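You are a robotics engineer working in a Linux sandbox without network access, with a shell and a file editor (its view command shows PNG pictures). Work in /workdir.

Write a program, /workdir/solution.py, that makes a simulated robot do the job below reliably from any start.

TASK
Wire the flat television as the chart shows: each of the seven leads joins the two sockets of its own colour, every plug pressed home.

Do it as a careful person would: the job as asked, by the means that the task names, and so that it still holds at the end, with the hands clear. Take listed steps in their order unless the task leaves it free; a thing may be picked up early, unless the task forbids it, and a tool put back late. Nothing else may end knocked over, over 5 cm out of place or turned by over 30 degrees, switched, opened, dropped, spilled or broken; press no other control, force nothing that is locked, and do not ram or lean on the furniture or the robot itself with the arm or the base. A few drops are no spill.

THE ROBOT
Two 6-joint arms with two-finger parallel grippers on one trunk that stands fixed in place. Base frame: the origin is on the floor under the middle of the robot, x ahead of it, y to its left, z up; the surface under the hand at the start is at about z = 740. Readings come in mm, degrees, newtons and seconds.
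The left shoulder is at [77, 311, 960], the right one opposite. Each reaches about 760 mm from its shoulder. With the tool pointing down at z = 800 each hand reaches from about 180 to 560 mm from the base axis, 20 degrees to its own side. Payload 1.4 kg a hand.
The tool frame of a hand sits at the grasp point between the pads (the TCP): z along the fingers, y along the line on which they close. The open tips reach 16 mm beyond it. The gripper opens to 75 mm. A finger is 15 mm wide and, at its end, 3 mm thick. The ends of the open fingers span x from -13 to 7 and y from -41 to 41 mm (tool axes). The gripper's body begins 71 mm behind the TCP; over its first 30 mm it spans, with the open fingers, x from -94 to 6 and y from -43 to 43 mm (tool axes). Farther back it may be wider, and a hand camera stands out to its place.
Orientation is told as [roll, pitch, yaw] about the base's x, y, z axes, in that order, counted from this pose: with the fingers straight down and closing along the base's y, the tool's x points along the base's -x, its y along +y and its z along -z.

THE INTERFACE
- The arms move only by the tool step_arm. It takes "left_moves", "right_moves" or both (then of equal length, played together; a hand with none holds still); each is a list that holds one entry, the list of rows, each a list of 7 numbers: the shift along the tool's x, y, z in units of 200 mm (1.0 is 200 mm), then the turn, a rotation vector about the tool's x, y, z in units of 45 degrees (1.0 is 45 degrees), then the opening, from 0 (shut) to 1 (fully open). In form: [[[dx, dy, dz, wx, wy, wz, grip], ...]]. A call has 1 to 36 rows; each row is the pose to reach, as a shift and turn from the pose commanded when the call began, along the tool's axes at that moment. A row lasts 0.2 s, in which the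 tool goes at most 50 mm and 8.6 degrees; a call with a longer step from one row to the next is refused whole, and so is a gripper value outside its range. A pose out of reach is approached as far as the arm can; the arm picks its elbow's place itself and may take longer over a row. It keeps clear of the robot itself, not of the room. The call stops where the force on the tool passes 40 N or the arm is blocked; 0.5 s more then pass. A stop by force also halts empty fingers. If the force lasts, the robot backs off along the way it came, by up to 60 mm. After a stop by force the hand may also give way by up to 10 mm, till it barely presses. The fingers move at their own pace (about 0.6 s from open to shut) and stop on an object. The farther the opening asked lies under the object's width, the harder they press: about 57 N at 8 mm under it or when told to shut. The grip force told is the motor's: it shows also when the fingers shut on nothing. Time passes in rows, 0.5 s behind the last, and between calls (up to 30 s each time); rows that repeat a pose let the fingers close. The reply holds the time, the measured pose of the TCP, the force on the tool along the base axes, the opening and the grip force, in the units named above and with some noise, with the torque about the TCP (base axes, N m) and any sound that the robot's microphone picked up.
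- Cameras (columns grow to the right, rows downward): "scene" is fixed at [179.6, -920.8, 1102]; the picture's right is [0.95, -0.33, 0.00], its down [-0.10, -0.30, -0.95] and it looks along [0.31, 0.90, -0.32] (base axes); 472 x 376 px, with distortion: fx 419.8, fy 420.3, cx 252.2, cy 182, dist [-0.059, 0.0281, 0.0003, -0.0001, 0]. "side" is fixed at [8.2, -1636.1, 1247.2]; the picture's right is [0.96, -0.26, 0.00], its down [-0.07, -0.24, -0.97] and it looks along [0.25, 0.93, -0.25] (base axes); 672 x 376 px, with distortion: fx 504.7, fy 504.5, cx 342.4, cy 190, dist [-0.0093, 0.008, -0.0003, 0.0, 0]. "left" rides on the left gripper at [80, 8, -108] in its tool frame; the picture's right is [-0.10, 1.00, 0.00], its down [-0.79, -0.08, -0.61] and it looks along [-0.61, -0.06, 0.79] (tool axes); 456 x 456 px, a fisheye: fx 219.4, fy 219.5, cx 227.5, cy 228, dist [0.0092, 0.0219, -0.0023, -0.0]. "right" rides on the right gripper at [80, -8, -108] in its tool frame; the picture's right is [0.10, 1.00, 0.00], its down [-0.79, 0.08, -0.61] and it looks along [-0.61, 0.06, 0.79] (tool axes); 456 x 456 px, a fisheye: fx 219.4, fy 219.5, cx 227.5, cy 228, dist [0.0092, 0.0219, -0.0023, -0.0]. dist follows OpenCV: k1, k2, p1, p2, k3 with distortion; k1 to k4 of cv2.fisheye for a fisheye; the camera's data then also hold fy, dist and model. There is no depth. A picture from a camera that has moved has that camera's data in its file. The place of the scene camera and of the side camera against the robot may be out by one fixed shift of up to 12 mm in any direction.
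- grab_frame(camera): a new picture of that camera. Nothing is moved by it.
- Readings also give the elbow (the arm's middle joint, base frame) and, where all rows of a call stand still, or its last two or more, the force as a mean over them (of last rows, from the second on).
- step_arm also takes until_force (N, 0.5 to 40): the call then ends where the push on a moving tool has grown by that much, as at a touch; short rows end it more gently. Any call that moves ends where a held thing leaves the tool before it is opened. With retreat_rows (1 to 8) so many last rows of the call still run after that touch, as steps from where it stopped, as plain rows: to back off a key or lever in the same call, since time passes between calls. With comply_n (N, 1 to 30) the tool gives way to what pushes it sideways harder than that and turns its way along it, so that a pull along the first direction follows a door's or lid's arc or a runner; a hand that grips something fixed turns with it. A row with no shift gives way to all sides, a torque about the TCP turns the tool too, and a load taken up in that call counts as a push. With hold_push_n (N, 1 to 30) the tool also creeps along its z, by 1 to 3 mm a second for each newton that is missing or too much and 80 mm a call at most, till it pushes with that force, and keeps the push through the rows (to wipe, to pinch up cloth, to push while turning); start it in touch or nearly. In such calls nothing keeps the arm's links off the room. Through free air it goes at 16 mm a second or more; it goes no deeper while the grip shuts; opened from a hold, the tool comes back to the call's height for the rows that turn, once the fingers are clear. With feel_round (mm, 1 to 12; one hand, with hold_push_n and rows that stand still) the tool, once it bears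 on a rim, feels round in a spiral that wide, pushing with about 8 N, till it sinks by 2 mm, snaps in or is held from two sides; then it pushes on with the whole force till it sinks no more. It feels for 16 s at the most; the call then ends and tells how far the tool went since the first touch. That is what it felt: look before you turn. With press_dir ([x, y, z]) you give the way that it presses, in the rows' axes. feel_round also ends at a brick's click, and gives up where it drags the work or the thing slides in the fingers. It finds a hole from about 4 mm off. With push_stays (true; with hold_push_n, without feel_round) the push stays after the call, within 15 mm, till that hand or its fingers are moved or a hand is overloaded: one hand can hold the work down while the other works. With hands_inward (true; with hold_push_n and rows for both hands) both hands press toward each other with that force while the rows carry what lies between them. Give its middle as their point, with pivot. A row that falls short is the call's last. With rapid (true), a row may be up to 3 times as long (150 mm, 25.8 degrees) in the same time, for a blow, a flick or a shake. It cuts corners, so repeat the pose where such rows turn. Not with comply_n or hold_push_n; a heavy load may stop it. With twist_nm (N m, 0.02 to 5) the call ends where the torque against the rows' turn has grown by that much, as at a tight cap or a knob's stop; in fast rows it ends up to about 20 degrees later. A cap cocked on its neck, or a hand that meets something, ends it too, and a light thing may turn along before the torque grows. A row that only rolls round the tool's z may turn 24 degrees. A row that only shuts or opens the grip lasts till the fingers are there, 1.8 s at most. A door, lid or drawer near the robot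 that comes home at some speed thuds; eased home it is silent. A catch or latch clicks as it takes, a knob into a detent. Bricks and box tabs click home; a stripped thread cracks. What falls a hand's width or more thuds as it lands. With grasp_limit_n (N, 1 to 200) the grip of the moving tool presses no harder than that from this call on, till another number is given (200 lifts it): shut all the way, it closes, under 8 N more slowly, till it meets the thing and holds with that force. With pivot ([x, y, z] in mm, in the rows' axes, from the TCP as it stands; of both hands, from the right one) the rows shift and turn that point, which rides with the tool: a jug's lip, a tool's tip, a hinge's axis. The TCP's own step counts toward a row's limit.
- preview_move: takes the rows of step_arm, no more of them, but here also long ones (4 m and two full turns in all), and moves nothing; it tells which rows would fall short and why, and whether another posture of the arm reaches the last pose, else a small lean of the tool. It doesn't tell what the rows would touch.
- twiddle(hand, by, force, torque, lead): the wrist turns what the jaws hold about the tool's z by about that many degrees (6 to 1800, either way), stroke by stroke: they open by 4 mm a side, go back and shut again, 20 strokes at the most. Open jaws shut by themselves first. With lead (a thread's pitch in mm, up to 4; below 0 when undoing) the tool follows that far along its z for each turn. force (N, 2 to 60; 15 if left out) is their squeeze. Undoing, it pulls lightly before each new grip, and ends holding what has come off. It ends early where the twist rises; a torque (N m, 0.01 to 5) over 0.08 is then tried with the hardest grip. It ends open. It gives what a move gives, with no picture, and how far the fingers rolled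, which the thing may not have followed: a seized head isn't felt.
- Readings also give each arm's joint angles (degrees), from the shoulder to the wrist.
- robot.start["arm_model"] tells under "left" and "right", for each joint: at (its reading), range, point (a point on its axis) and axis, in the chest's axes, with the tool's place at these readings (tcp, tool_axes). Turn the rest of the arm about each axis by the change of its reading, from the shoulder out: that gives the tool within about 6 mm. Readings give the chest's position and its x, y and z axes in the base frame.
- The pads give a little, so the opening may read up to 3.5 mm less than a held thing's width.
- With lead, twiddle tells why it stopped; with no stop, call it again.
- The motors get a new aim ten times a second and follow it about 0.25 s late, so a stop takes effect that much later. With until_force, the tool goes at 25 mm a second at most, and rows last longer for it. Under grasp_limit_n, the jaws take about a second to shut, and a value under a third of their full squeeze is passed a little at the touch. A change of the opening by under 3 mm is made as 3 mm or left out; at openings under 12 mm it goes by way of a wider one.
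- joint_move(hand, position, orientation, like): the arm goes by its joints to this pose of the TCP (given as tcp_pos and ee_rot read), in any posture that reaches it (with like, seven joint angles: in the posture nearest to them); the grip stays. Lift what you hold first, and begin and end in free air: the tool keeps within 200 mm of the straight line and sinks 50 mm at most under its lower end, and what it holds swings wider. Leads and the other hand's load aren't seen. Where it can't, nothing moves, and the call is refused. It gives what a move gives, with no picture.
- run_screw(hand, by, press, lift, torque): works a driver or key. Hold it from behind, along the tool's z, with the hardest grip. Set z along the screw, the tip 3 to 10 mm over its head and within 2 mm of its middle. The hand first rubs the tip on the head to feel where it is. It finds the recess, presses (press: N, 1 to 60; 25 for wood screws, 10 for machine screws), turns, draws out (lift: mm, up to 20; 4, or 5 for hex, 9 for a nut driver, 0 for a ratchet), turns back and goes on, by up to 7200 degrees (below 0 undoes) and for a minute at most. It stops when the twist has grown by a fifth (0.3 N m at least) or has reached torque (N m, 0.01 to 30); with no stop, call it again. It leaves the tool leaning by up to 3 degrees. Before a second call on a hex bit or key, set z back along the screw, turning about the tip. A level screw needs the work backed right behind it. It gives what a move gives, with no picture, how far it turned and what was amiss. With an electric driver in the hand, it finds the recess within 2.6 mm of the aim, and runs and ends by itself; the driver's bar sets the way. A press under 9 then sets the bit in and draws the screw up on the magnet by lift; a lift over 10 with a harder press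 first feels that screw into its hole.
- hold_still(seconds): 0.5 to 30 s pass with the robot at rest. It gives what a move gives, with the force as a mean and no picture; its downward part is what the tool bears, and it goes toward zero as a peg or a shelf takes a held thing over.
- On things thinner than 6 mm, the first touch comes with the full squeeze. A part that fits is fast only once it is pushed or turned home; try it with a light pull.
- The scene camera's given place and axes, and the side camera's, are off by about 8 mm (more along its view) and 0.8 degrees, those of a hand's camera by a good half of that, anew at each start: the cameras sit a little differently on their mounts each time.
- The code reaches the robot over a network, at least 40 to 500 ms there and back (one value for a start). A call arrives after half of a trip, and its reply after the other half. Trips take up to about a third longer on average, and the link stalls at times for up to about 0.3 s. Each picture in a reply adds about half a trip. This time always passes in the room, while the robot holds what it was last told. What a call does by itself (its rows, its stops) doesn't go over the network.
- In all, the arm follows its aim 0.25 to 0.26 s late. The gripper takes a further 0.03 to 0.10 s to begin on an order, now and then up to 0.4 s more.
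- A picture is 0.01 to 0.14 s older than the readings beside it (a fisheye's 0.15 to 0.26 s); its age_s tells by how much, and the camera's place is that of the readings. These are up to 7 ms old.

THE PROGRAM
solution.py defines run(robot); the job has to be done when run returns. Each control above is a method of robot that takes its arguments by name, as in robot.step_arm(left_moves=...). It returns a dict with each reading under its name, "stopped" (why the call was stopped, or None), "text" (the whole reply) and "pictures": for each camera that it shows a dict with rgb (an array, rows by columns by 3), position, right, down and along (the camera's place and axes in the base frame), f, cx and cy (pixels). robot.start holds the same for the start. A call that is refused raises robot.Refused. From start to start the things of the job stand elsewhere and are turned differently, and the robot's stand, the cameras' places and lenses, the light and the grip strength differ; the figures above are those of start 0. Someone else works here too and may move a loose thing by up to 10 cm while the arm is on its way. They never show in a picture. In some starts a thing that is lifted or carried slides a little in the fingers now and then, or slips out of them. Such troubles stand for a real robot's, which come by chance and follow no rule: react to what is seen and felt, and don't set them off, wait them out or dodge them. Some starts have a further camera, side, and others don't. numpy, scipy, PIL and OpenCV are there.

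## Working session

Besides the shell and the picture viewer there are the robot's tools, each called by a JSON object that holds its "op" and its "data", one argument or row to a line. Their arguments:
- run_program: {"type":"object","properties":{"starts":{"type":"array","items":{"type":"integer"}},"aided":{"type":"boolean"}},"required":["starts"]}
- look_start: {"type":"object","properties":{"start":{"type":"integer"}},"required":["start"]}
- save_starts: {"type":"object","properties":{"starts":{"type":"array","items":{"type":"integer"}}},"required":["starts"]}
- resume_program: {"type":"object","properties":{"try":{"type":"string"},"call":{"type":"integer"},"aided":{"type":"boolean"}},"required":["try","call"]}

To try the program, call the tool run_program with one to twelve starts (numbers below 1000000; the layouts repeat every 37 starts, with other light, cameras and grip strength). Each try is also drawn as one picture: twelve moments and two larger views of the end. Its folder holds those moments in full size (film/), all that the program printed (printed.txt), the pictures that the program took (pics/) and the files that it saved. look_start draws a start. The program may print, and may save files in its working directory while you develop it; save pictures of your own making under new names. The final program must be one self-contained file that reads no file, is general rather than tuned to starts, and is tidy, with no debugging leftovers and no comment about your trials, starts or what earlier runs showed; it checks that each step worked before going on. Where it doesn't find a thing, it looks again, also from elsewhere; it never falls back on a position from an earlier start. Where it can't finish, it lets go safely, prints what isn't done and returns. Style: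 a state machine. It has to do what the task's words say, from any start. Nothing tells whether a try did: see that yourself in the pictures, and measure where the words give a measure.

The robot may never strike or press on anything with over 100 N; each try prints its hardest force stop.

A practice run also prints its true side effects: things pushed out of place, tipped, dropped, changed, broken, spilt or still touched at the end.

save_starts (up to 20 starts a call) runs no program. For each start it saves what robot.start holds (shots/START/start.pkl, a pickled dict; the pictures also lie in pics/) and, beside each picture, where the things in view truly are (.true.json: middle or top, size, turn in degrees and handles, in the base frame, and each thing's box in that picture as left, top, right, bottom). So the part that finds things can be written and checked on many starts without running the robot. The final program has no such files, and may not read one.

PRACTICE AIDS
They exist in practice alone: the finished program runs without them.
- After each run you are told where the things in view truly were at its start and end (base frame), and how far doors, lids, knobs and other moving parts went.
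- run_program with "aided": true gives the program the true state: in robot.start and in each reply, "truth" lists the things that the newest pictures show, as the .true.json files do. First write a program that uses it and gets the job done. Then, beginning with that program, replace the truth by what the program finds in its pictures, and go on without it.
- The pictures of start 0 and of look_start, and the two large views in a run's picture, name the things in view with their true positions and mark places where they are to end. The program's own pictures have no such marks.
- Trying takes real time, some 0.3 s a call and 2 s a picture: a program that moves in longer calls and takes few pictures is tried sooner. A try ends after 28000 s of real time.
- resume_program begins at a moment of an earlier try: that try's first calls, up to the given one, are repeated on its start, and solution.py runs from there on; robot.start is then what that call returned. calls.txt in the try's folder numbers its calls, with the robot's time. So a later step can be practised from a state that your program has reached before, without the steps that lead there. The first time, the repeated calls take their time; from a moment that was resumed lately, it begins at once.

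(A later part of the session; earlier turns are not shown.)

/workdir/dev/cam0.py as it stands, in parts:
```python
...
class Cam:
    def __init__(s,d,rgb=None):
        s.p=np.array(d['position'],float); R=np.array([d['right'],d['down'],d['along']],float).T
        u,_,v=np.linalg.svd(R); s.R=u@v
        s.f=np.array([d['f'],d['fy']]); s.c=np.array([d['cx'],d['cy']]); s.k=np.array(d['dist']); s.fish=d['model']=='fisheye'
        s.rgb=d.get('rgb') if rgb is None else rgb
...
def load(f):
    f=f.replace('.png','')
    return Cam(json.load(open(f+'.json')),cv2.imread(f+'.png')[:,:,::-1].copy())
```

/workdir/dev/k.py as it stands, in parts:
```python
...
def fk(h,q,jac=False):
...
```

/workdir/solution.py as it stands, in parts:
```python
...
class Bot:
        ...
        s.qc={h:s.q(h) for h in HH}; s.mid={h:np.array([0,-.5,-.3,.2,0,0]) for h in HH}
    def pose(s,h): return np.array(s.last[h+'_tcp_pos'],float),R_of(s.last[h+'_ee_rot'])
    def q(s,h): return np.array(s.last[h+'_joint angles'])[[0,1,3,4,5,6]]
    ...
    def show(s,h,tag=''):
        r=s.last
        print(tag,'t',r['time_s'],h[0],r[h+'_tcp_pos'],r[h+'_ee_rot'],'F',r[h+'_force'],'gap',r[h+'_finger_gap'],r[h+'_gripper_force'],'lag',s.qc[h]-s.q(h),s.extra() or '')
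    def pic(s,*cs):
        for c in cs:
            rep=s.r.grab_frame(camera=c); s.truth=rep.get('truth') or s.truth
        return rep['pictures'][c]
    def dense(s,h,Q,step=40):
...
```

View /workdir/v/a.png

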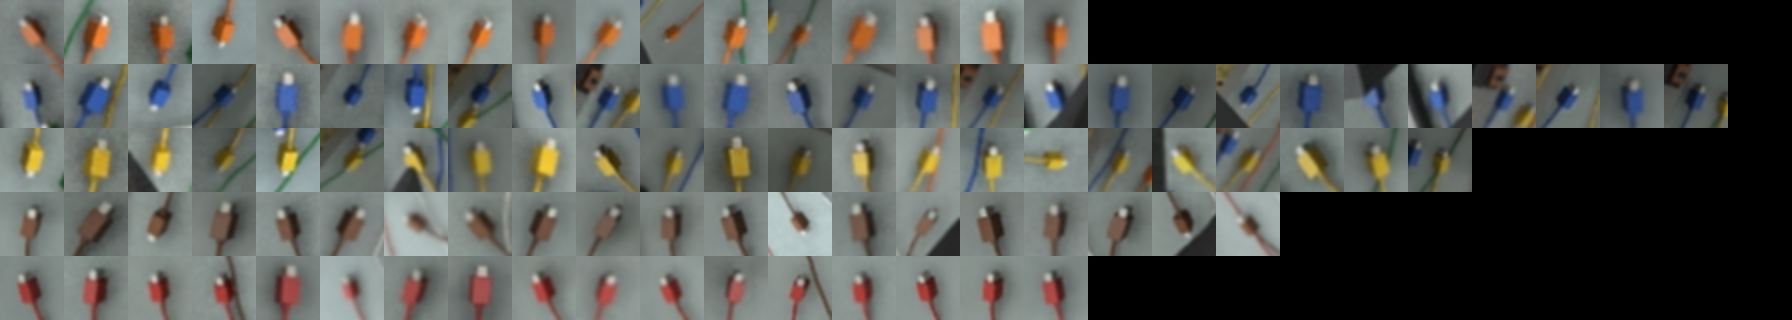

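```bash
mkdir -p /workdir/src; cd /workdir; cat > src/a_base.py <<'E'
"""Wire the flat television: seven leads, each between the two sockets of its colour.

One hand (the helper) lifts a lead by its cable.  The other (the inserter) takes the
hanging plug and seats it, then takes the second plug from the helper and seats that.
Lengths are in mm, angles in degrees, forces in N; poses are 4x4 matrices.
"""
from functools import cached_property

import cv2
import numpy as np
from scipy import ndimage
from scipy.spatial.transform import Rotation

HANDS = ("left", "right")
OTHER = {"left": "right", "right": "left"}
SIDE = {"left": 1, "right": -1}
X, Y, Z = np.eye(3)
TABLE_Z = 740.0


# ---------------------------------------------------------------- geometry

def norm(v):
    return np.linalg.norm(v, axis=-1)


def unit(v):
    return v / np.maximum(norm(v), 1e-9)[..., None]


def frame(rot=np.eye(3), at=(0, 0, 0)):
    rot, at = np.asarray(rot, float), np.asarray(at, float)
    pose = np.zeros(np.broadcast_shapes(rot.shape[:-2], at.shape[:-1]) + (4, 4))
    pose[..., :3, :3], pose[..., :3, 3], pose[..., 3, 3] = rot, at, 1
    return pose


def shift(*by):
    return frame(at=by[0] if len(by) == 1 else np.stack(np.broadcast_arrays(*by), -1))


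def turn(axis, angle=1.0):
    """A turn about the axis by angle times the axis's length."""
    vec = np.asarray(axis, float) * np.asarray(angle, float)[..., None]
    rot = Rotation.from_rotvec(vec.reshape(-1, 3), degrees=True).as_matrix()
    return frame(rot.reshape(vec.shape[:-1] + (3, 3)))


def inv(pose):
    rot = np.swapaxes(pose[..., :3, :3], -1, -2)
    return frame(rot, -(rot @ pose[..., :3, 3:])[..., 0])


def place(pose):
    return pose[..., :3, 3]


def put(pose, points):
    """Points (n, 3) carried by one pose or by a stack of poses."""
    return np.asarray(points, float) @ np.swapaxes(pose[..., :3, :3], -1, -2) + pose[..., None, :3, 3]


def twist(x):
    """The pose of a six-vector: a shift, then a rotation vector."""
    x = np.asarray(x, float)
    return shift(x[..., :3]) @ turn(x[..., 3:])


def untwist(pose):
    return np.r_[place(pose), Rotation.from_matrix(pose[:3, :3]).as_rotvec(degrees=True)]


def heading(vector):
    return np.degrees(np.arctan2(vector[..., 1], vector[..., 0]))


DOWN = turn(Y, 180)


def attitude(yaw, pitch, roll=0.0):
    """The tool turned from fingers-down; a positive pitch lowers its camera."""
    return turn(Z, yaw) @ turn(Y, -np.asarray(pitch)) @ DOWN @ turn(Z, roll)


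# ---------------------------------------------------------------- the arms

JOINT_LOW = np.array([-148.0, -88, 16, -88, 2, -118])
JOINT_HIGH = np.array([173.0, 118, 175, 88, 178, 118])
UPPER_ARM, FOREARM, ELBOW_OFFSET = 264.0, 252.24, 13.76


def joint_frames(hand, q):
    """Each joint's frame and axis, and the tool's pose, at these joint angles."""
    s = -SIDE[hand]
    q = np.asarray(q, float) - [0, 0, 90, 0, 90, 0]
    links = (((60, -300 * s, 960), s * Z), ((20, 0, 0), Y), ((0, 0, 264), Y),
             ((245, 0, 60), Y), ((74, 0, 0), -s * Z), ((0, 0, 0), s * X))
    pose, joints = np.eye(4), []
    for i, (offset, axis) in enumerate(links):
        pose = pose @ shift(offset) @ turn(axis, q[..., i])
        joints.append((place(pose), pose[..., :3, :3] @ axis))
    return joints, pose @ shift(166.3, 0, -44) @ turn(Y, 90)


def forward(hand, q):
    return joint_frames(hand, q)[1]


def inverse(hand, pose):
    """Joint angles for tool poses, and their margin to the nearest limit (below 0: out of reach)."""
    s = -SIDE[hand]
    wrist = put(pose, [[-44, 0, -166.3]])[..., 0, :] - [60, -300 * s, 960]
    azimuth = heading(wrist)
    local = turn(Z, -azimuth) @ pose
    swing = np.degrees(np.arcsin(np.clip(local[..., 1, 2], -1, 1)))
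    dip = np.arctan2(-local[..., 2, 2], local[..., 0, 2])
    out = norm(wrist[..., :2]) - 20 - 74 * np.cos(dip)
    up = wrist[..., 2] + 74 * np.sin(dip)
    k = (out ** 2 + up ** 2 - UPPER_ARM ** 2 - FOREARM ** 2) / (2 * UPPER_ARM * FOREARM)
    bend = np.arccos(np.clip(k, -1, 1))
    shoulder = np.degrees(np.arctan2(out, up) - np.arctan2(FOREARM * np.sin(bend), UPPER_ARM + FOREARM * np.cos(bend)))
    elbow = np.degrees(bend) + ELBOW_OFFSET
    rest = turn(Z, -swing) @ turn(Y, -np.degrees(dip)) @ local
    roll = np.degrees(np.arctan2(rest[..., 2, 1], rest[..., 1, 1]))
    q = np.stack([s * azimuth, shoulder, elbow, np.degrees(dip) - shoulder - elbow + 90, 90 - s * swing, s * roll], -1)
    margin = np.minimum(q - JOINT_LOW, JOINT_HIGH - q).min(-1)
    return q, margin - 100 * np.maximum(np.abs(k) - 1, 0)


def jacobian(hand, q, point):
    """Speed of a point on the tool (m) and the tool's turn, for each radian of each joint."""
    return np.array([np.r_[np.cross(axis, point - at) / 1000, axis] for at, axis in joint_frames(hand, q)[0]]).T


E
cat > src/b_see.py <<'E'
# ---------------------------------------------------------------- pictures

HUES = {"red": 2, "orange": 23, "brown": 23, "yellow": 47, "green": 135, "blue": 221}
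HUE_WIDTH = {"red": 7, "orange": 7, "brown": 8, "yellow": 8, "green": 24, "blue": 14}
CUES = (*HUES, "white", "dark", "none")
TABLE_TINT = np.array([0.93, 1.0, 0.975])

# A finger's outline: (x, z) along its pad's rim, and (thickness, z) along its camera side.
FINGER_RIM = np.array([(6.5, 16), (-6, 16), (-20, 0), (-40, -22), (-58, -40)])
FINGER_BACK = np.array([(0, 16), (3, 16), (5, 5), (8, -5), (14, -20), (22, -40)])


def sample(image, uv, channel=None):
    """Bilinear values of an image (rows, columns, channels) at pixel places."""
    u = np.clip(uv[..., 0], 0, image.shape[1] - 1.001)
    v = np.clip(uv[..., 1], 0, image.shape[0] - 1.001)
    i, j = v.astype(int), u.astype(int)
    a, b = v - i, u - j
    if channel is None:
        a, b, channel = a[..., None], b[..., None], slice(None)
    return ((image[i, j, channel] * (1 - b) + image[i, j + 1, channel] * b) * (1 - a)
            + (image[i + 1, j, channel] * (1 - b) + image[i + 1, j + 1, channel] * b) * a)


def ramp(x, low, high):
    return np.clip((x - low) / (high - low), 0, 1)


def colour_cues(rgb):
    """For each cue, how well each pixel of a white-balanced image has that colour (0 to 1)."""
    hue, saturation, value = cv2.split(cv2.cvtColor(rgb.astype(np.float32), cv2.COLOR_RGB2HSV))
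    strength = saturation * value / (value + 0.08)
    maps = []
    for name, centre in HUES.items():
        off = ((hue - centre + 180) % 360 - 180) / (HUE_WIDTH[name] + 1.0 / (strength + 0.05))
        maps.append(np.exp(-0.5 * off ** 2) * ramp(strength, *((0.12, 0.32) if name == "brown" else (0.14, 0.45))))
    maps += [ramp(strength, 0.3, 0.12) * ramp(value, 0.3, 1.5), ramp(value, 0.8, 0.2), np.zeros_like(value)]
    return np.dstack(maps)


class View:
    """A hand camera's picture, with the tool's pose and the camera's place on the tool."""

    def __init__(self, picture, tool, mount, gap, balance):
        self.rgb = cv2.GaussianBlur(picture["rgb"].astype(np.float32) / balance.astype(np.float32), (0, 0), 0.6)
        self.focal = np.array([picture["f"], picture["fy"]])
        self.centre = np.array([picture["cx"], picture["cy"]])
        self.lens = np.r_[np.asarray(picture["dist"])[::-1], 1]
        self.tool, self.gap, self.pose = tool, gap, tool @ mount
        self.eye = place(self.pose)

    def project(self, points):
        local = (points - self.eye) @ self.pose[:3, :3]
        radius = norm(local[..., :2])
        angle = np.minimum(np.arctan2(radius, local[..., 2]), 1.6)
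        scale = angle * np.polyval(self.lens, angle ** 2) / np.maximum(radius, 1e-9)
        return local[..., :2] * scale[..., None] * self.focal + self.centre

    def ray(self, uv):
        flat = (np.asarray(uv, float) - self.centre) / self.focal
        angle = norm(flat)
        for _ in range(6):
            angle = norm(flat) / np.polyval(self.lens, angle ** 2)
        local = np.concatenate([unit(flat) * np.sin(angle)[..., None], np.cos(angle)[..., None]], -1)
        return local @ self.pose[:3, :3].T

    @cached_property
    def cues(self):
        return colour_cues(self.rgb)

    @cached_property
    def free(self):
        """The pixels that the hand itself does not cover."""
        mask = np.zeros(self.rgb.shape[:2], np.uint8)
        cv2.circle(mask, tuple(int(c) for c in self.centre), min(mask.shape) // 2 - 5, 1, -1)
        body = [(7, y, -56) for y in range(-64, 65, 8)] + [(7, 64, -150), (7, -64, -150)]
        for outline in (finger_outline(self.gap, 1), finger_outline(self.gap, -1), np.array(body, float)):
            cv2.fillPoly(mask, [np.round(self.project(put(self.tool, outline)) * 16).astype(np.int32)], 0, shift=4)
        return mask.astype(np.float32)[..., None]

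    def sees(self, uv):
        return sample(self.free, uv, 0) > 0.5

    def find_edges(self, uv, normal, cue, reach):
        """Along each normal, the offset to the likeliest edge and the trust in it."""
        steps = np.arange(-reach - 1, reach + 1.01, 0.5)
        line = uv[:, None] + steps[:, None] * normal[:, None]
        along = normal[:, None, ::-1] * [0.7, -0.7]
        profile = (sample(self.rgb, line + along) + sample(self.rgb, line - along)) / 2
        slope = norm(profile[:, 2:] - profile[:, :-2])
        left, mid, right = slope[:, :-2], slope[:, 1:-1], slope[:, 2:]
        offset = steps[2:-2] + 0.25 * np.clip((right - left) / np.maximum(2 * mid - left - right, 1e-6), -1, 1)
        contrast = mid / (norm(profile[:, 2:-2]) + 0.4)
        trust = ((mid >= left) & (mid > right)) * contrast ** 2 / (contrast ** 2 + 0.04 ** 2)
        inner, outer = (sample(self.cues, line[:, 2:-2] + d * normal[:, None], cue[:, None]) for d in (-1.6, 1.6))
        trust *= np.where(cue[:, None] == CUES.index("none"), 0.5, np.clip(0.25 + 1.5 * (inner - outer), 0.02, 1))
        best = np.argmax(trust * np.sqrt(contrast) * np.exp(-(offset / reach) ** 2), 1)
        rows = np.arange(len(uv))
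        return offset[rows, best], trust[rows, best]

    def fit(self, outline, pose, prior, spread, reaches=(5, 3, 2, 2, 1.5)):
        """Move a model till its edges lie on the picture's; returns its pose and the share of edges found.

        outline(view, pose) gives edge points, tangents and outward directions in the model's frame, and
        their cues.  spread tells how far the pose may lie from the prior, along and about the model's axes.
        """
        stiffness = 1 / np.square(spread)
        found = 0.0
        for reach in reaches:
            points, tangent, outward, cue = outline(self, pose)
            if len(points) < 8:
                return pose, 0.0
            uv = self.project(put(pose, points))
            grad = np.stack([self.project(put(pose, points + 0.1 * axis)) - uv for axis in np.eye(3)], -1) / 0.1
            normal = unit((grad @ tangent[..., None])[..., 0])[:, ::-1] * [1, -1]
            normal *= np.sign(np.einsum("ni,nij,nj->n", normal, grad, outward) + 1e-9)[:, None]
            push = np.einsum("ni,nij->nj", normal, grad)
            slope = np.hstack([push, np.radians(np.cross(points, push))])
            offset, trust = self.find_edges(uv, normal, cue, reach)
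            away, step = untwist(inv(prior) @ pose), np.zeros(6)
            for _ in range(4):
                weight = 1.5 * trust / (1 + ((offset - slope @ step) / (0.3 * reach)) ** 2) ** 2
                step = np.linalg.solve(slope.T * weight @ slope + np.diag(stiffness),
                                       slope.T * weight @ offset - stiffness * away)
            pose = pose @ twist(step)
            found = float(np.mean((np.abs(offset - slope @ step) < 0.8) & (trust > 0.12)))
        return pose, found


def finger_outline(gap, side):
    rim = [(x, side * gap / 2, z) for x, z in FINGER_RIM]
    back = [(6.5, side * (gap / 2 + t), z) for t, z in FINGER_BACK]
    return np.array(rim[:0:-1] + back + [(6.5, side * (gap / 2 + 24), -58)], float)


def along_line(corners, step):
    """Evenly spread points of a polyline, and its direction at each."""
    points, tangents = [], []
    for a, b in zip(corners[:-1], corners[1:]):
        count = max(1, round(norm(b - a) / step))
        points += [a + (b - a) * (i + 0.5) / count for i in range(count)]
        tangents += [unit(b - a)] * count
    return np.array(points), np.array(tangents)


def calibrate_mount(view, nominal):
    """The camera's true place on the tool, from where its own open fingers show."""
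    parts = []
    for side in (1, -1):
        corners = finger_outline(view.gap, side)[:-1]
        points, tangent = along_line(corners, 1.0)
        on_rim = np.abs(points[:, 1]) < view.gap / 2 + 0.01
        outward = np.where(on_rim[:, None], np.cross(tangent, -Y), np.cross(tangent, -side * X))
        parts.append((points, tangent, outward))
    points, tangent, outward = (np.vstack(part) for part in zip(*parts))
    back = inv(nominal)
    model = (put(back, points), tangent @ nominal[:3, :3], outward @ nominal[:3, :3],
             np.full(len(points), CUES.index("dark")))
    pose, found = view.fit(lambda *_: model, view.pose, view.pose, [4, 4, 4, 0.4, 0.4, 0.4],
                           (16, 16, 12, 8, 5, 3, 2, 2, 1.5))
    return nominal @ inv(pose) @ view.pose, found


E
cat > build.sh <<'E'
#!/bin/bash
cd /workdir; cat src/[a-w]_*.py > dev/lib.py; cat dev/lib.py ${1:-src/z_run.py} > solution.py
E
chmod +x build.sh; cat src/[a-w]_*.py > dev/lib.py
cat > dev/u.py <<'E'
import sys,pickle,json,glob,os,time; sys.path.insert(0,'/workdir/dev')
from lib import *
np.set_printoptions(precision=2,suppress=True,linewidth=220)
def tool_of(r,h): return frame(Rotation.from_euler('xyz',r[h+'_ee_rot'],degrees=True).as_matrix(),r[h+'_tcp_pos'])@DOWN
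def cam_of(p):
    u,_,v=np.linalg.svd(np.array([p['right'],p['down'],p['along']],float).T); return frame(u@v,p['position'])
def start(s): return pickle.load(open(f'/workdir/shots/{s}/start.pkl','rb'))
def nominal(h):
    s=SIDE[h]; u,_,v=np.linalg.svd(np.array([[-.0975*s,.995,0],[-.787,-.077*s,-.612],[-.609,-.06*s,.791]]).T); return frame(u@v,[80,8*s,-108])
def crop(v,c,r,sc,pts=(),gain=150):
    M=np.array([[sc,0,-(c[0]-r)*sc],[0,sc,-(c[1]-r)*sc]],float); im=cv2.warpAffine(v.rgb,M,(int(2*r*sc),)*2,flags=cv2.INTER_CUBIC)
    im=np.clip(im*gain,0,255).astype(np.uint8)[:,:,::-1].copy()
    for uv,col in pts:
        for p in np.atleast_2d(uv)@M[:,:2].T+M[:,2]: cv2.circle(im,(int(p[0]*16),int(p[1]*16)),14,col,-1,cv2.LINE_AA,4)
    return im
def label(im,t):
    for i,l in enumerate(str(t).split('\n')):
        cv2.putText(im,l,(3,13+14*i),0,.45,(0,0,0),3); cv2.putText(im,l,(3,13+14*i),0,.45,(255,255,255),1)
    return im
def sheet(ims,n,f='/workdir/v/a.png'):
    h=max(i.shape[0] for i in ims); w=max(i.shape[1] for i in ims)
    ims=[cv2.copyMakeBorder(i,0,h-i.shape[0],0,w-i.shape[1],cv2.BORDER_CONSTANT) for i in ims]
    ims+=[ims[0]*0]*(-len(ims)%n); cv2.imwrite(f,np.vstack([np.hstack(ims[i:i+n]) for i in range(0,len(ims),n)]))
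E
cat > dev/t.py <<'E'
from u import *
import k
q=np.array([20,30,100,40,70,-50.]); 
for h in HANDS: print(np.abs(forward(h,q)[:3,:3]-k.fk(h,q)[1]).max(),place(forward(h,q))-k.fk(h,q)[0],inverse(h,forward(h,q)))
ims=[];E=[]
for s in range(20):
    st=start(s)
    for h in HANDS:
        p=st['pictures'][h]; v=View(p,tool_of(st,h),nominal(h),75,np.full(3,np.median(p['rgb'][100:250,100:350])))
        m,f=calibrate_mount(v,nominal(h)); E.append([*(place(m)-place(nominal(h))),*untwist(inv(nominal(h))@m)[3:],f])
        v=View(p,tool_of(st,h),m,75,np.full(3,np.median(p['rgb'][100:250,100:350])))
        if s<4: ims.append(label(crop(v,(228,260),110,2.1,[(v.project(put(v.tool,along_line(finger_outline(75,sd),2)[0])),(0,0,255)) for sd in (1,-1)]),f))
E=np.array(E); print(E[::2].mean(0),E[1::2].mean(0),E.std(0),E[:,6].min()); sheet(ims,4)
E
python3 dev/t.py
```

```text
2.220446049250313e-16 [0. 0. 0.] (array([ 20.,  30., 100.,  40.,  70., -50.]), np.float64(47.999215409112175))
2.220446049250313e-16 [0. 0. 0.] (array([ 20.,  30., 100.,  40.,  70., -50.]), np.float64(47.999215409112175))
[1.63 0.43 3.25 0.16 0.02 0.01 0.32] [ 1.56  1.11  2.68  0.15  0.02 -0.03  0.32] [3.21 2.11 4.02 0.09 0.08 0.16 0.04] 0.2633333333333333
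```

View /workdir/v/a.png

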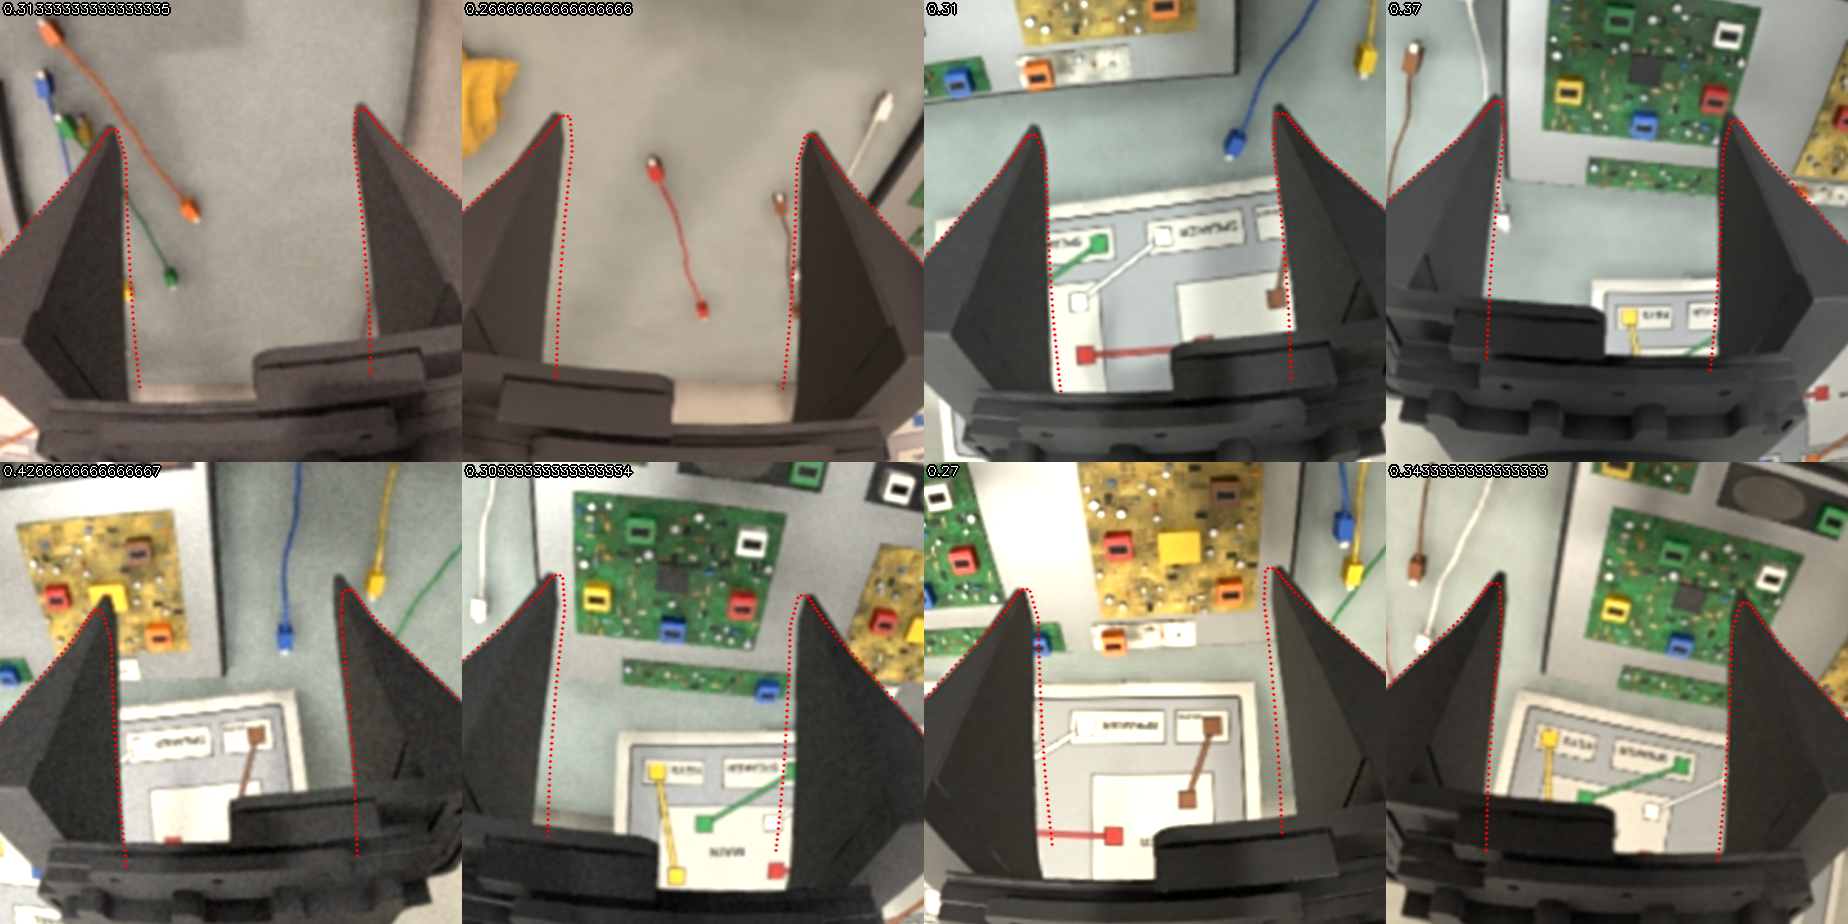

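```bash
cd /workdir; cat > dev/t.py <<'E'
from u import *
from scipy.optimize import least_squares
V=[]
for s in range(20):
    st=start(s)
    for h in HANDS:
        p=st['pictures'][h]; V.append((h,View(p,np.eye(4),nominal(h),75,np.full(3,np.median(p['rgb'][100:250,100:350])))))
# vertices x,t,z
C0=np.array([(-40,2,-22),(-20,1,0),(-6,0,16),(6.5,0,16),(6.5,2.5,15.5),(6.5,4.5,5),(6.5,7,-5),(6.5,13,-20),(6.5,19,-35)],float)
free=[(0,1),(1,1),(2,1),(4,1),(4,2),(5,1),(6,1),(7,1),(8,1)]
N=[10,10,8,4,8,8,8,8]
def pts(C):
    P=[];T=[]
    for sd in (1,-1):
        c=C*[1,sd,1]+[0,sd*37.5,0]
        for a,b,n in zip(c[:-1],c[1:],N):
            P+=[a+(b-a)*(i+.5)/n for i in range(n)]; T+=[unit(b-a)*sd]*n
    return np.array(P),np.array(T)
def cam(h,x): return shift(x[:3])@nominal(h)@turn(x[3:])
def proj(i,x,P):
    h,v=V[i]; v.pose=cam(h,x); v.eye=place(v.pose); return v.project(P)
xs=np.zeros((40,6)); C=C0.copy()
# init by coarse search
P,T=pts(C)
for i,(h,v) in enumerate(V):
    g=cv2.GaussianBlur(v.cues[...,7],(0,0),1.)[...,None]; best=-1e9
    for dz in (-6,-3,0,3,6):
      for dx in np.arange(-9,9.1,1):
        for dy in np.arange(-9,9.1,1):
            x=np.array([dx-.6*dz,dy,.6*dx+.8*dz,0,0,0]); uv=proj(i,x,P); n=unit(proj(i,x,P+T*.1)-uv)[:,::-1]*[1,-1]
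            sc=abs(np.sum(sample(g,uv-2*n,0)-sample(g,uv+2*n,0)))
            if sc>best: best=sc; xs[i]=x
for it,reach in enumerate((4,3,3,2,2,2)):
    P,T=pts(C); M=[]
    for i,(h,v) in enumerate(V):
        uv=proj(i,xs[i],P); n=unit(proj(i,xs[i],P+T*.1)-uv)[:,::-1]*[1,-1]
        d=v.cues[...,7:8]; n*=np.sign(np.sum(sample(d,uv-3*n,0)-sample(d,uv+3*n,0)))
        o,w=v.find_edges(uv,n,np.full(len(P),7),reach); M.append((uv+o[:,None]*n,n,np.sqrt(w)))
    def un(z):
        c=C0.copy()
        for (a,b),val in zip(free,z[:len(free)]): c[a,b]=val
        return c,z[len(free):].reshape(40,6)
    def res(z):
        c,x=un(z); P,_=pts(c)
        return np.concatenate([((proj(i,x[i],P)-M[i][0])*M[i][1]).sum(1)*M[i][2] for i in range(40)]+[(x/[8,8,8,.6,.6,.6]).ravel()])
    S=np.zeros((40*len(P)+240,len(free)+240)); S[:,:len(free)]=1
    for i in range(40): S[i*len(P):(i+1)*len(P),len(free)+6*i:len(free)+6*i+6]=1
    S[40*len(P):,len(free):]=np.eye(240)
    r=least_squares(res,np.r_[[C[a,b] for a,b in free],xs.ravel()],jac_sparsity=S,loss='soft_l1',f_scale=.4,max_nfev=25); C,xs=un(r.x)
    print(np.median(np.abs(r.fun)),xs[::2].mean(0),xs[1::2].mean(0),xs.std(0))
print(C); print(np.median(r.fun[:40*len(P)].reshape(40,-1),0).round(1)); print(np.sort(norm(xs[:,:3])))
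sheet([crop(V[i][1],proj(i,xs[i],np.array([0,sd*37.5,0.])),35,4.4,[(proj(i,xs[i],pts(C)[0]),(0,0,255))]) for i in range(6) for sd in (-1,1)],6)
E
time python3 dev/t.py
```

```text
0.1416618027670819 [0.22 0.04 2.75 0.03 0.13 0.01] [ 0.56  1.05  1.42 -0.11  0.17  0.08] [3.21 2.25 4.   0.27 0.23 0.22]
0.1324862823558938 [ 0.39  0.01  2.67  0.02  0.15 -0.  ] [ 0.73  1.16  1.26 -0.1   0.13  0.1 ] [3.24 2.21 3.99 0.26 0.21 0.23]
0.1315461409982862 [ 0.46  0.05  2.57  0.04  0.13 -0.  ] [ 0.8   1.15  1.16 -0.07  0.13  0.1 ] [3.24 2.2  3.99 0.25 0.21 0.23]
0.12916159821949785 [ 0.55  0.08  2.59  0.04  0.13 -0.  ] [ 0.88  1.15  1.18 -0.07  0.13  0.11] [3.24 2.18 3.97 0.25 0.2  0.24]
0.12939292989436718 [ 0.63  0.09  2.57  0.04  0.12 -0.01] [ 0.97  1.14  1.18 -0.08  0.13  0.11] [3.25 2.17 3.97 0.25 0.21 0.25]
0.12811034555861978 [ 0.72  0.12  2.56  0.03  0.11 -0.01] [ 1.05  1.12  1.16 -0.08  0.14  0.11] [3.25 2.15 3.97 0.25 0.21 0.25]
[[-40.     2.1  -22.  ]
 [-20.     0.64   0.  ]
 [ -6.     0.41  16.  ]
 [  6.5    0.    16.  ]
 [  6.5    2.97  17.39]
 [  6.5    5.4    5.  ]
 [  6.5    6.86  -5.  ]
 [  6.5   11.96 -20.  ]
 [  6.5   18.58 -35.  ]]
[-0.  -0.1 -0.  -0.  -0.   0.   0.   0.   0.1  0.   0.  -0.1 -0.1 -0.1 -0.   0.   0.   0.   0.1  0.2  0.  -0.1 -0.2 -0.2 -0.1 -0.   0.1  0.2  0.  -0.1 -0.1  0.1  0.1 -0.  -0.1 -0.  -0.   0.   0.   0.1  0.1 -0.  -0.
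 -0.1 -0.1 -0.2 -0.2 -0.3 -0.2  0.2  0.4  0.5  0.4  0.1  0.  -0.1 -0.2 -0.2 -0.2 -0.1 -0.   0.   0.   0.1 -0.   0.   0.   0.   0.1  0.1  0.1  0.1  0.   0.1 -0.  -0.1 -0.  -0.1 -0.   0.   0.   0.1  0.2  0.2  0.1 -0.2
 -0.2 -0.2 -0.1 -0.   0.1  0.1  0.  -0.1 -0.1  0.1  0.1 -0.  -0.1 -0.   0.   0.   0.1  0.1  0.1  0.1  0.1 -0.  -0.1 -0.1 -0.2 -0.2 -0.1  0.2  0.5  0.5  0.3  0.1  0.  -0.1 -0.2 -0.1 -0.1 -0.1 -0.   0.   0.1  0.1]
[ 1.28  2.37  2.55  2.58  2.76  2.82  2.85  2.85  2.91  3.21  3.22  3.88  4.17  4.29  4.32  4.34  4.35  4.47  4.5   4.7   4.72  4.8   4.91  5.02  5.56  5.92  5.96  6.19  7.33  7.48  7.51  7.73  8.96  9.13  9.16  9.24
  9.25  9.53  9.68 10.51]
real	0m20.313s
user	0m19.799s
sys	0m0.630s
```

View /workdir/v/a.png

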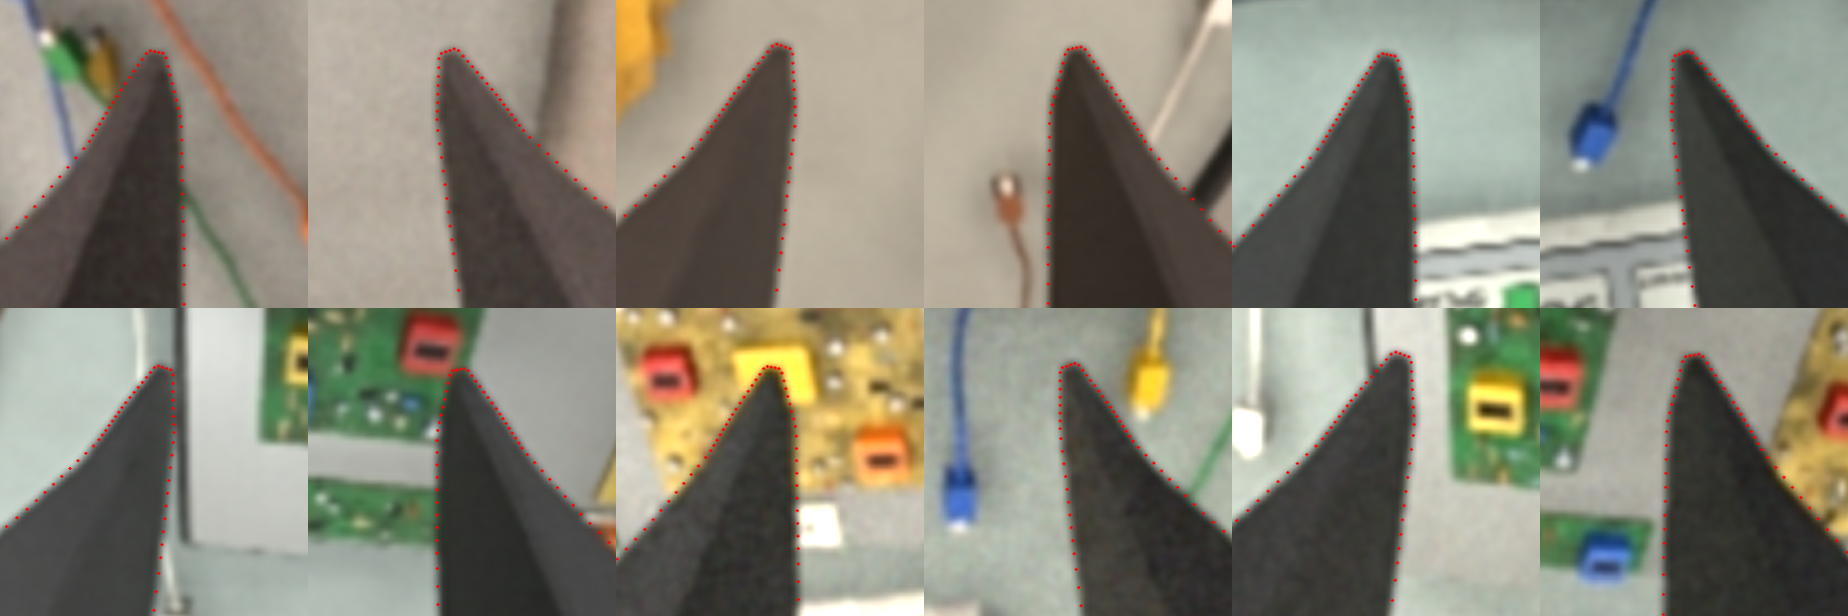

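```bash
cd /workdir; cat >> dev/u.py <<'E'
def loadpic(f):
    f=f.replace('.png',''); d=json.load(open(f+'.json')); d['rgb']=cv2.imread(f+'.png')[:,:,::-1].copy(); return d
E
python3 - <<'E'
s=open('dev/t.py').read()
s=s.replace("# vertices x,t,z","""for h,fs in (('left',('004','007')),('right',('005','008'))):
    for f,g in zip(fs,(39.9,20.1)):
        p=loadpic(f'runs/018_start2/pics/{f}_{h}'); V.append((h,View(p,np.eye(4),nominal(h),g,np.full(3,np.median(p['rgb'][100:250,100:350])))))
IX=list(range(40))+[4,4,5,5]; NV=44
""")
s=s.replace("(-40,2,-22),(-20,1,0),(-6,0,16),(6.5,0,16),(6.5,2.5,15.5),(6.5,4.5,5),(6.5,7,-5),(6.5,13,-20),(6.5,19,-35)","(-40,2.5,-22),(-20,1,0),(-6,0.6,16),(6.5,0.3,16),(6.5,3.3,16),(6.5,5.8,3),(6.5,7.3,-6),(6.5,12.3,-20),(6.5,19,-35)").replace("(4,2),","(3,1),")
s=s.replace("def pts(C):","def pts(C,g=75):").replace("[0,sd*37.5,0]\n","[0,sd*g/2,0]\n")
s=s.replace("for i,(h,v) in enumerate(V):\n    g=","for i,(h,v) in enumerate(V[:40]):\n    g=")
s=s.replace("        uv=proj(i,xs[i],P); n=unit(proj(i,xs[i],P+T*.1)-uv)","        P,T=pts(C,v.gap); uv=proj(i,xs[IX[i]],P); n=unit(proj(i,xs[IX[i]],P+T*.1)-uv)")
s=s.replace("M.append((uv+o[:,None]*n,n,np.sqrt(w)))","M.append((uv+o[:,None]*n,n,np.sqrt(w)*(1 if i<40 else 2*(P[:,0]>6))))")
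s=s.replace("P,_=pts(c)\n","PP={g:pts(c,g)[0] for g in (75,39.9,20.1)}\n").replace("proj(i,x[i],P)-M[i][0])*M[i][1]).sum(1)*M[i][2] for i in range(40)","proj(i,x[IX[i]],PP[V[i][1].gap])-M[i][0])*M[i][1]).sum(1)*M[i][2] for i in range(NV)")
s=s.replace("np.zeros((40*len(P)+240","np.zeros((NV*len(P)+240").replace("for i in range(40): S[i*len(P):(i+1)*len(P),len(free)+6*i:len(free)+6*i+6]=1","for i in range(NV): S[i*len(P):(i+1)*len(P),len(free)+6*IX[i]:len(free)+6*IX[i]+6]=1").replace("S[40*len(P):,","S[NV*len(P):,")
s=s.replace("print(np.median(r.fun[:40*len(P)].reshape(40,-1),0).round(1)); print(np.sort(norm(xs[:,:3])))","pickle.dump(xs,open('dev/mounts.pkl','wb'))").replace("sheet(","#sheet(")
open('dev/t.py','w').write(s)
E
time python3 dev/t.py
```

```text
0.1296800310967685 [-0.06 -0.03  3.53 -0.03  0.15  0.01] [ 0.2   1.1   2.14 -0.11  0.16  0.07] [3.24 2.28 3.95 0.27 0.23 0.22]
0.12105330427353926 [-0.01 -0.03  3.18  0.    0.15  0.  ] [ 0.32  1.21  1.77 -0.11  0.12  0.09] [3.24 2.17 3.98 0.27 0.21 0.23]
0.12115964599993996 [-0.04 -0.06  3.11  0.02  0.16 -0.  ] [ 0.3   1.22  1.7  -0.09  0.12  0.09] [3.24 2.2  3.97 0.26 0.22 0.23]
0.1196814360542943 [-0.05 -0.06  3.09  0.03  0.16  0.  ] [ 0.27  1.21  1.7  -0.08  0.12  0.1 ] [3.24 2.19 3.94 0.26 0.22 0.24]
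0.1192658068307395 [-0.05 -0.06  3.08  0.03  0.16  0.  ] [ 0.27  1.21  1.7  -0.08  0.12  0.1 ] [3.24 2.19 3.93 0.26 0.22 0.24]
0.11950209619410336 [-0.05 -0.06  3.07  0.03  0.16  0.  ] [ 0.27  1.21  1.7  -0.08  0.12  0.1 ] [3.24 2.19 3.93 0.26 0.22 0.24]
[[-40.     1.85 -22.  ]
 [-20.     0.38   0.  ]
 [ -6.     0.18  16.  ]
 [  6.5   -0.12  16.  ]
 [  6.5    2.7   16.  ]
 [  6.5    5.17   3.  ]
 [  6.5    6.51  -6.  ]
 [  6.5   11.29 -20.  ]
 [  6.5   17.87 -35.  ]]
real	0m22.418s
user	0m21.971s
sys	0m0.580s
```

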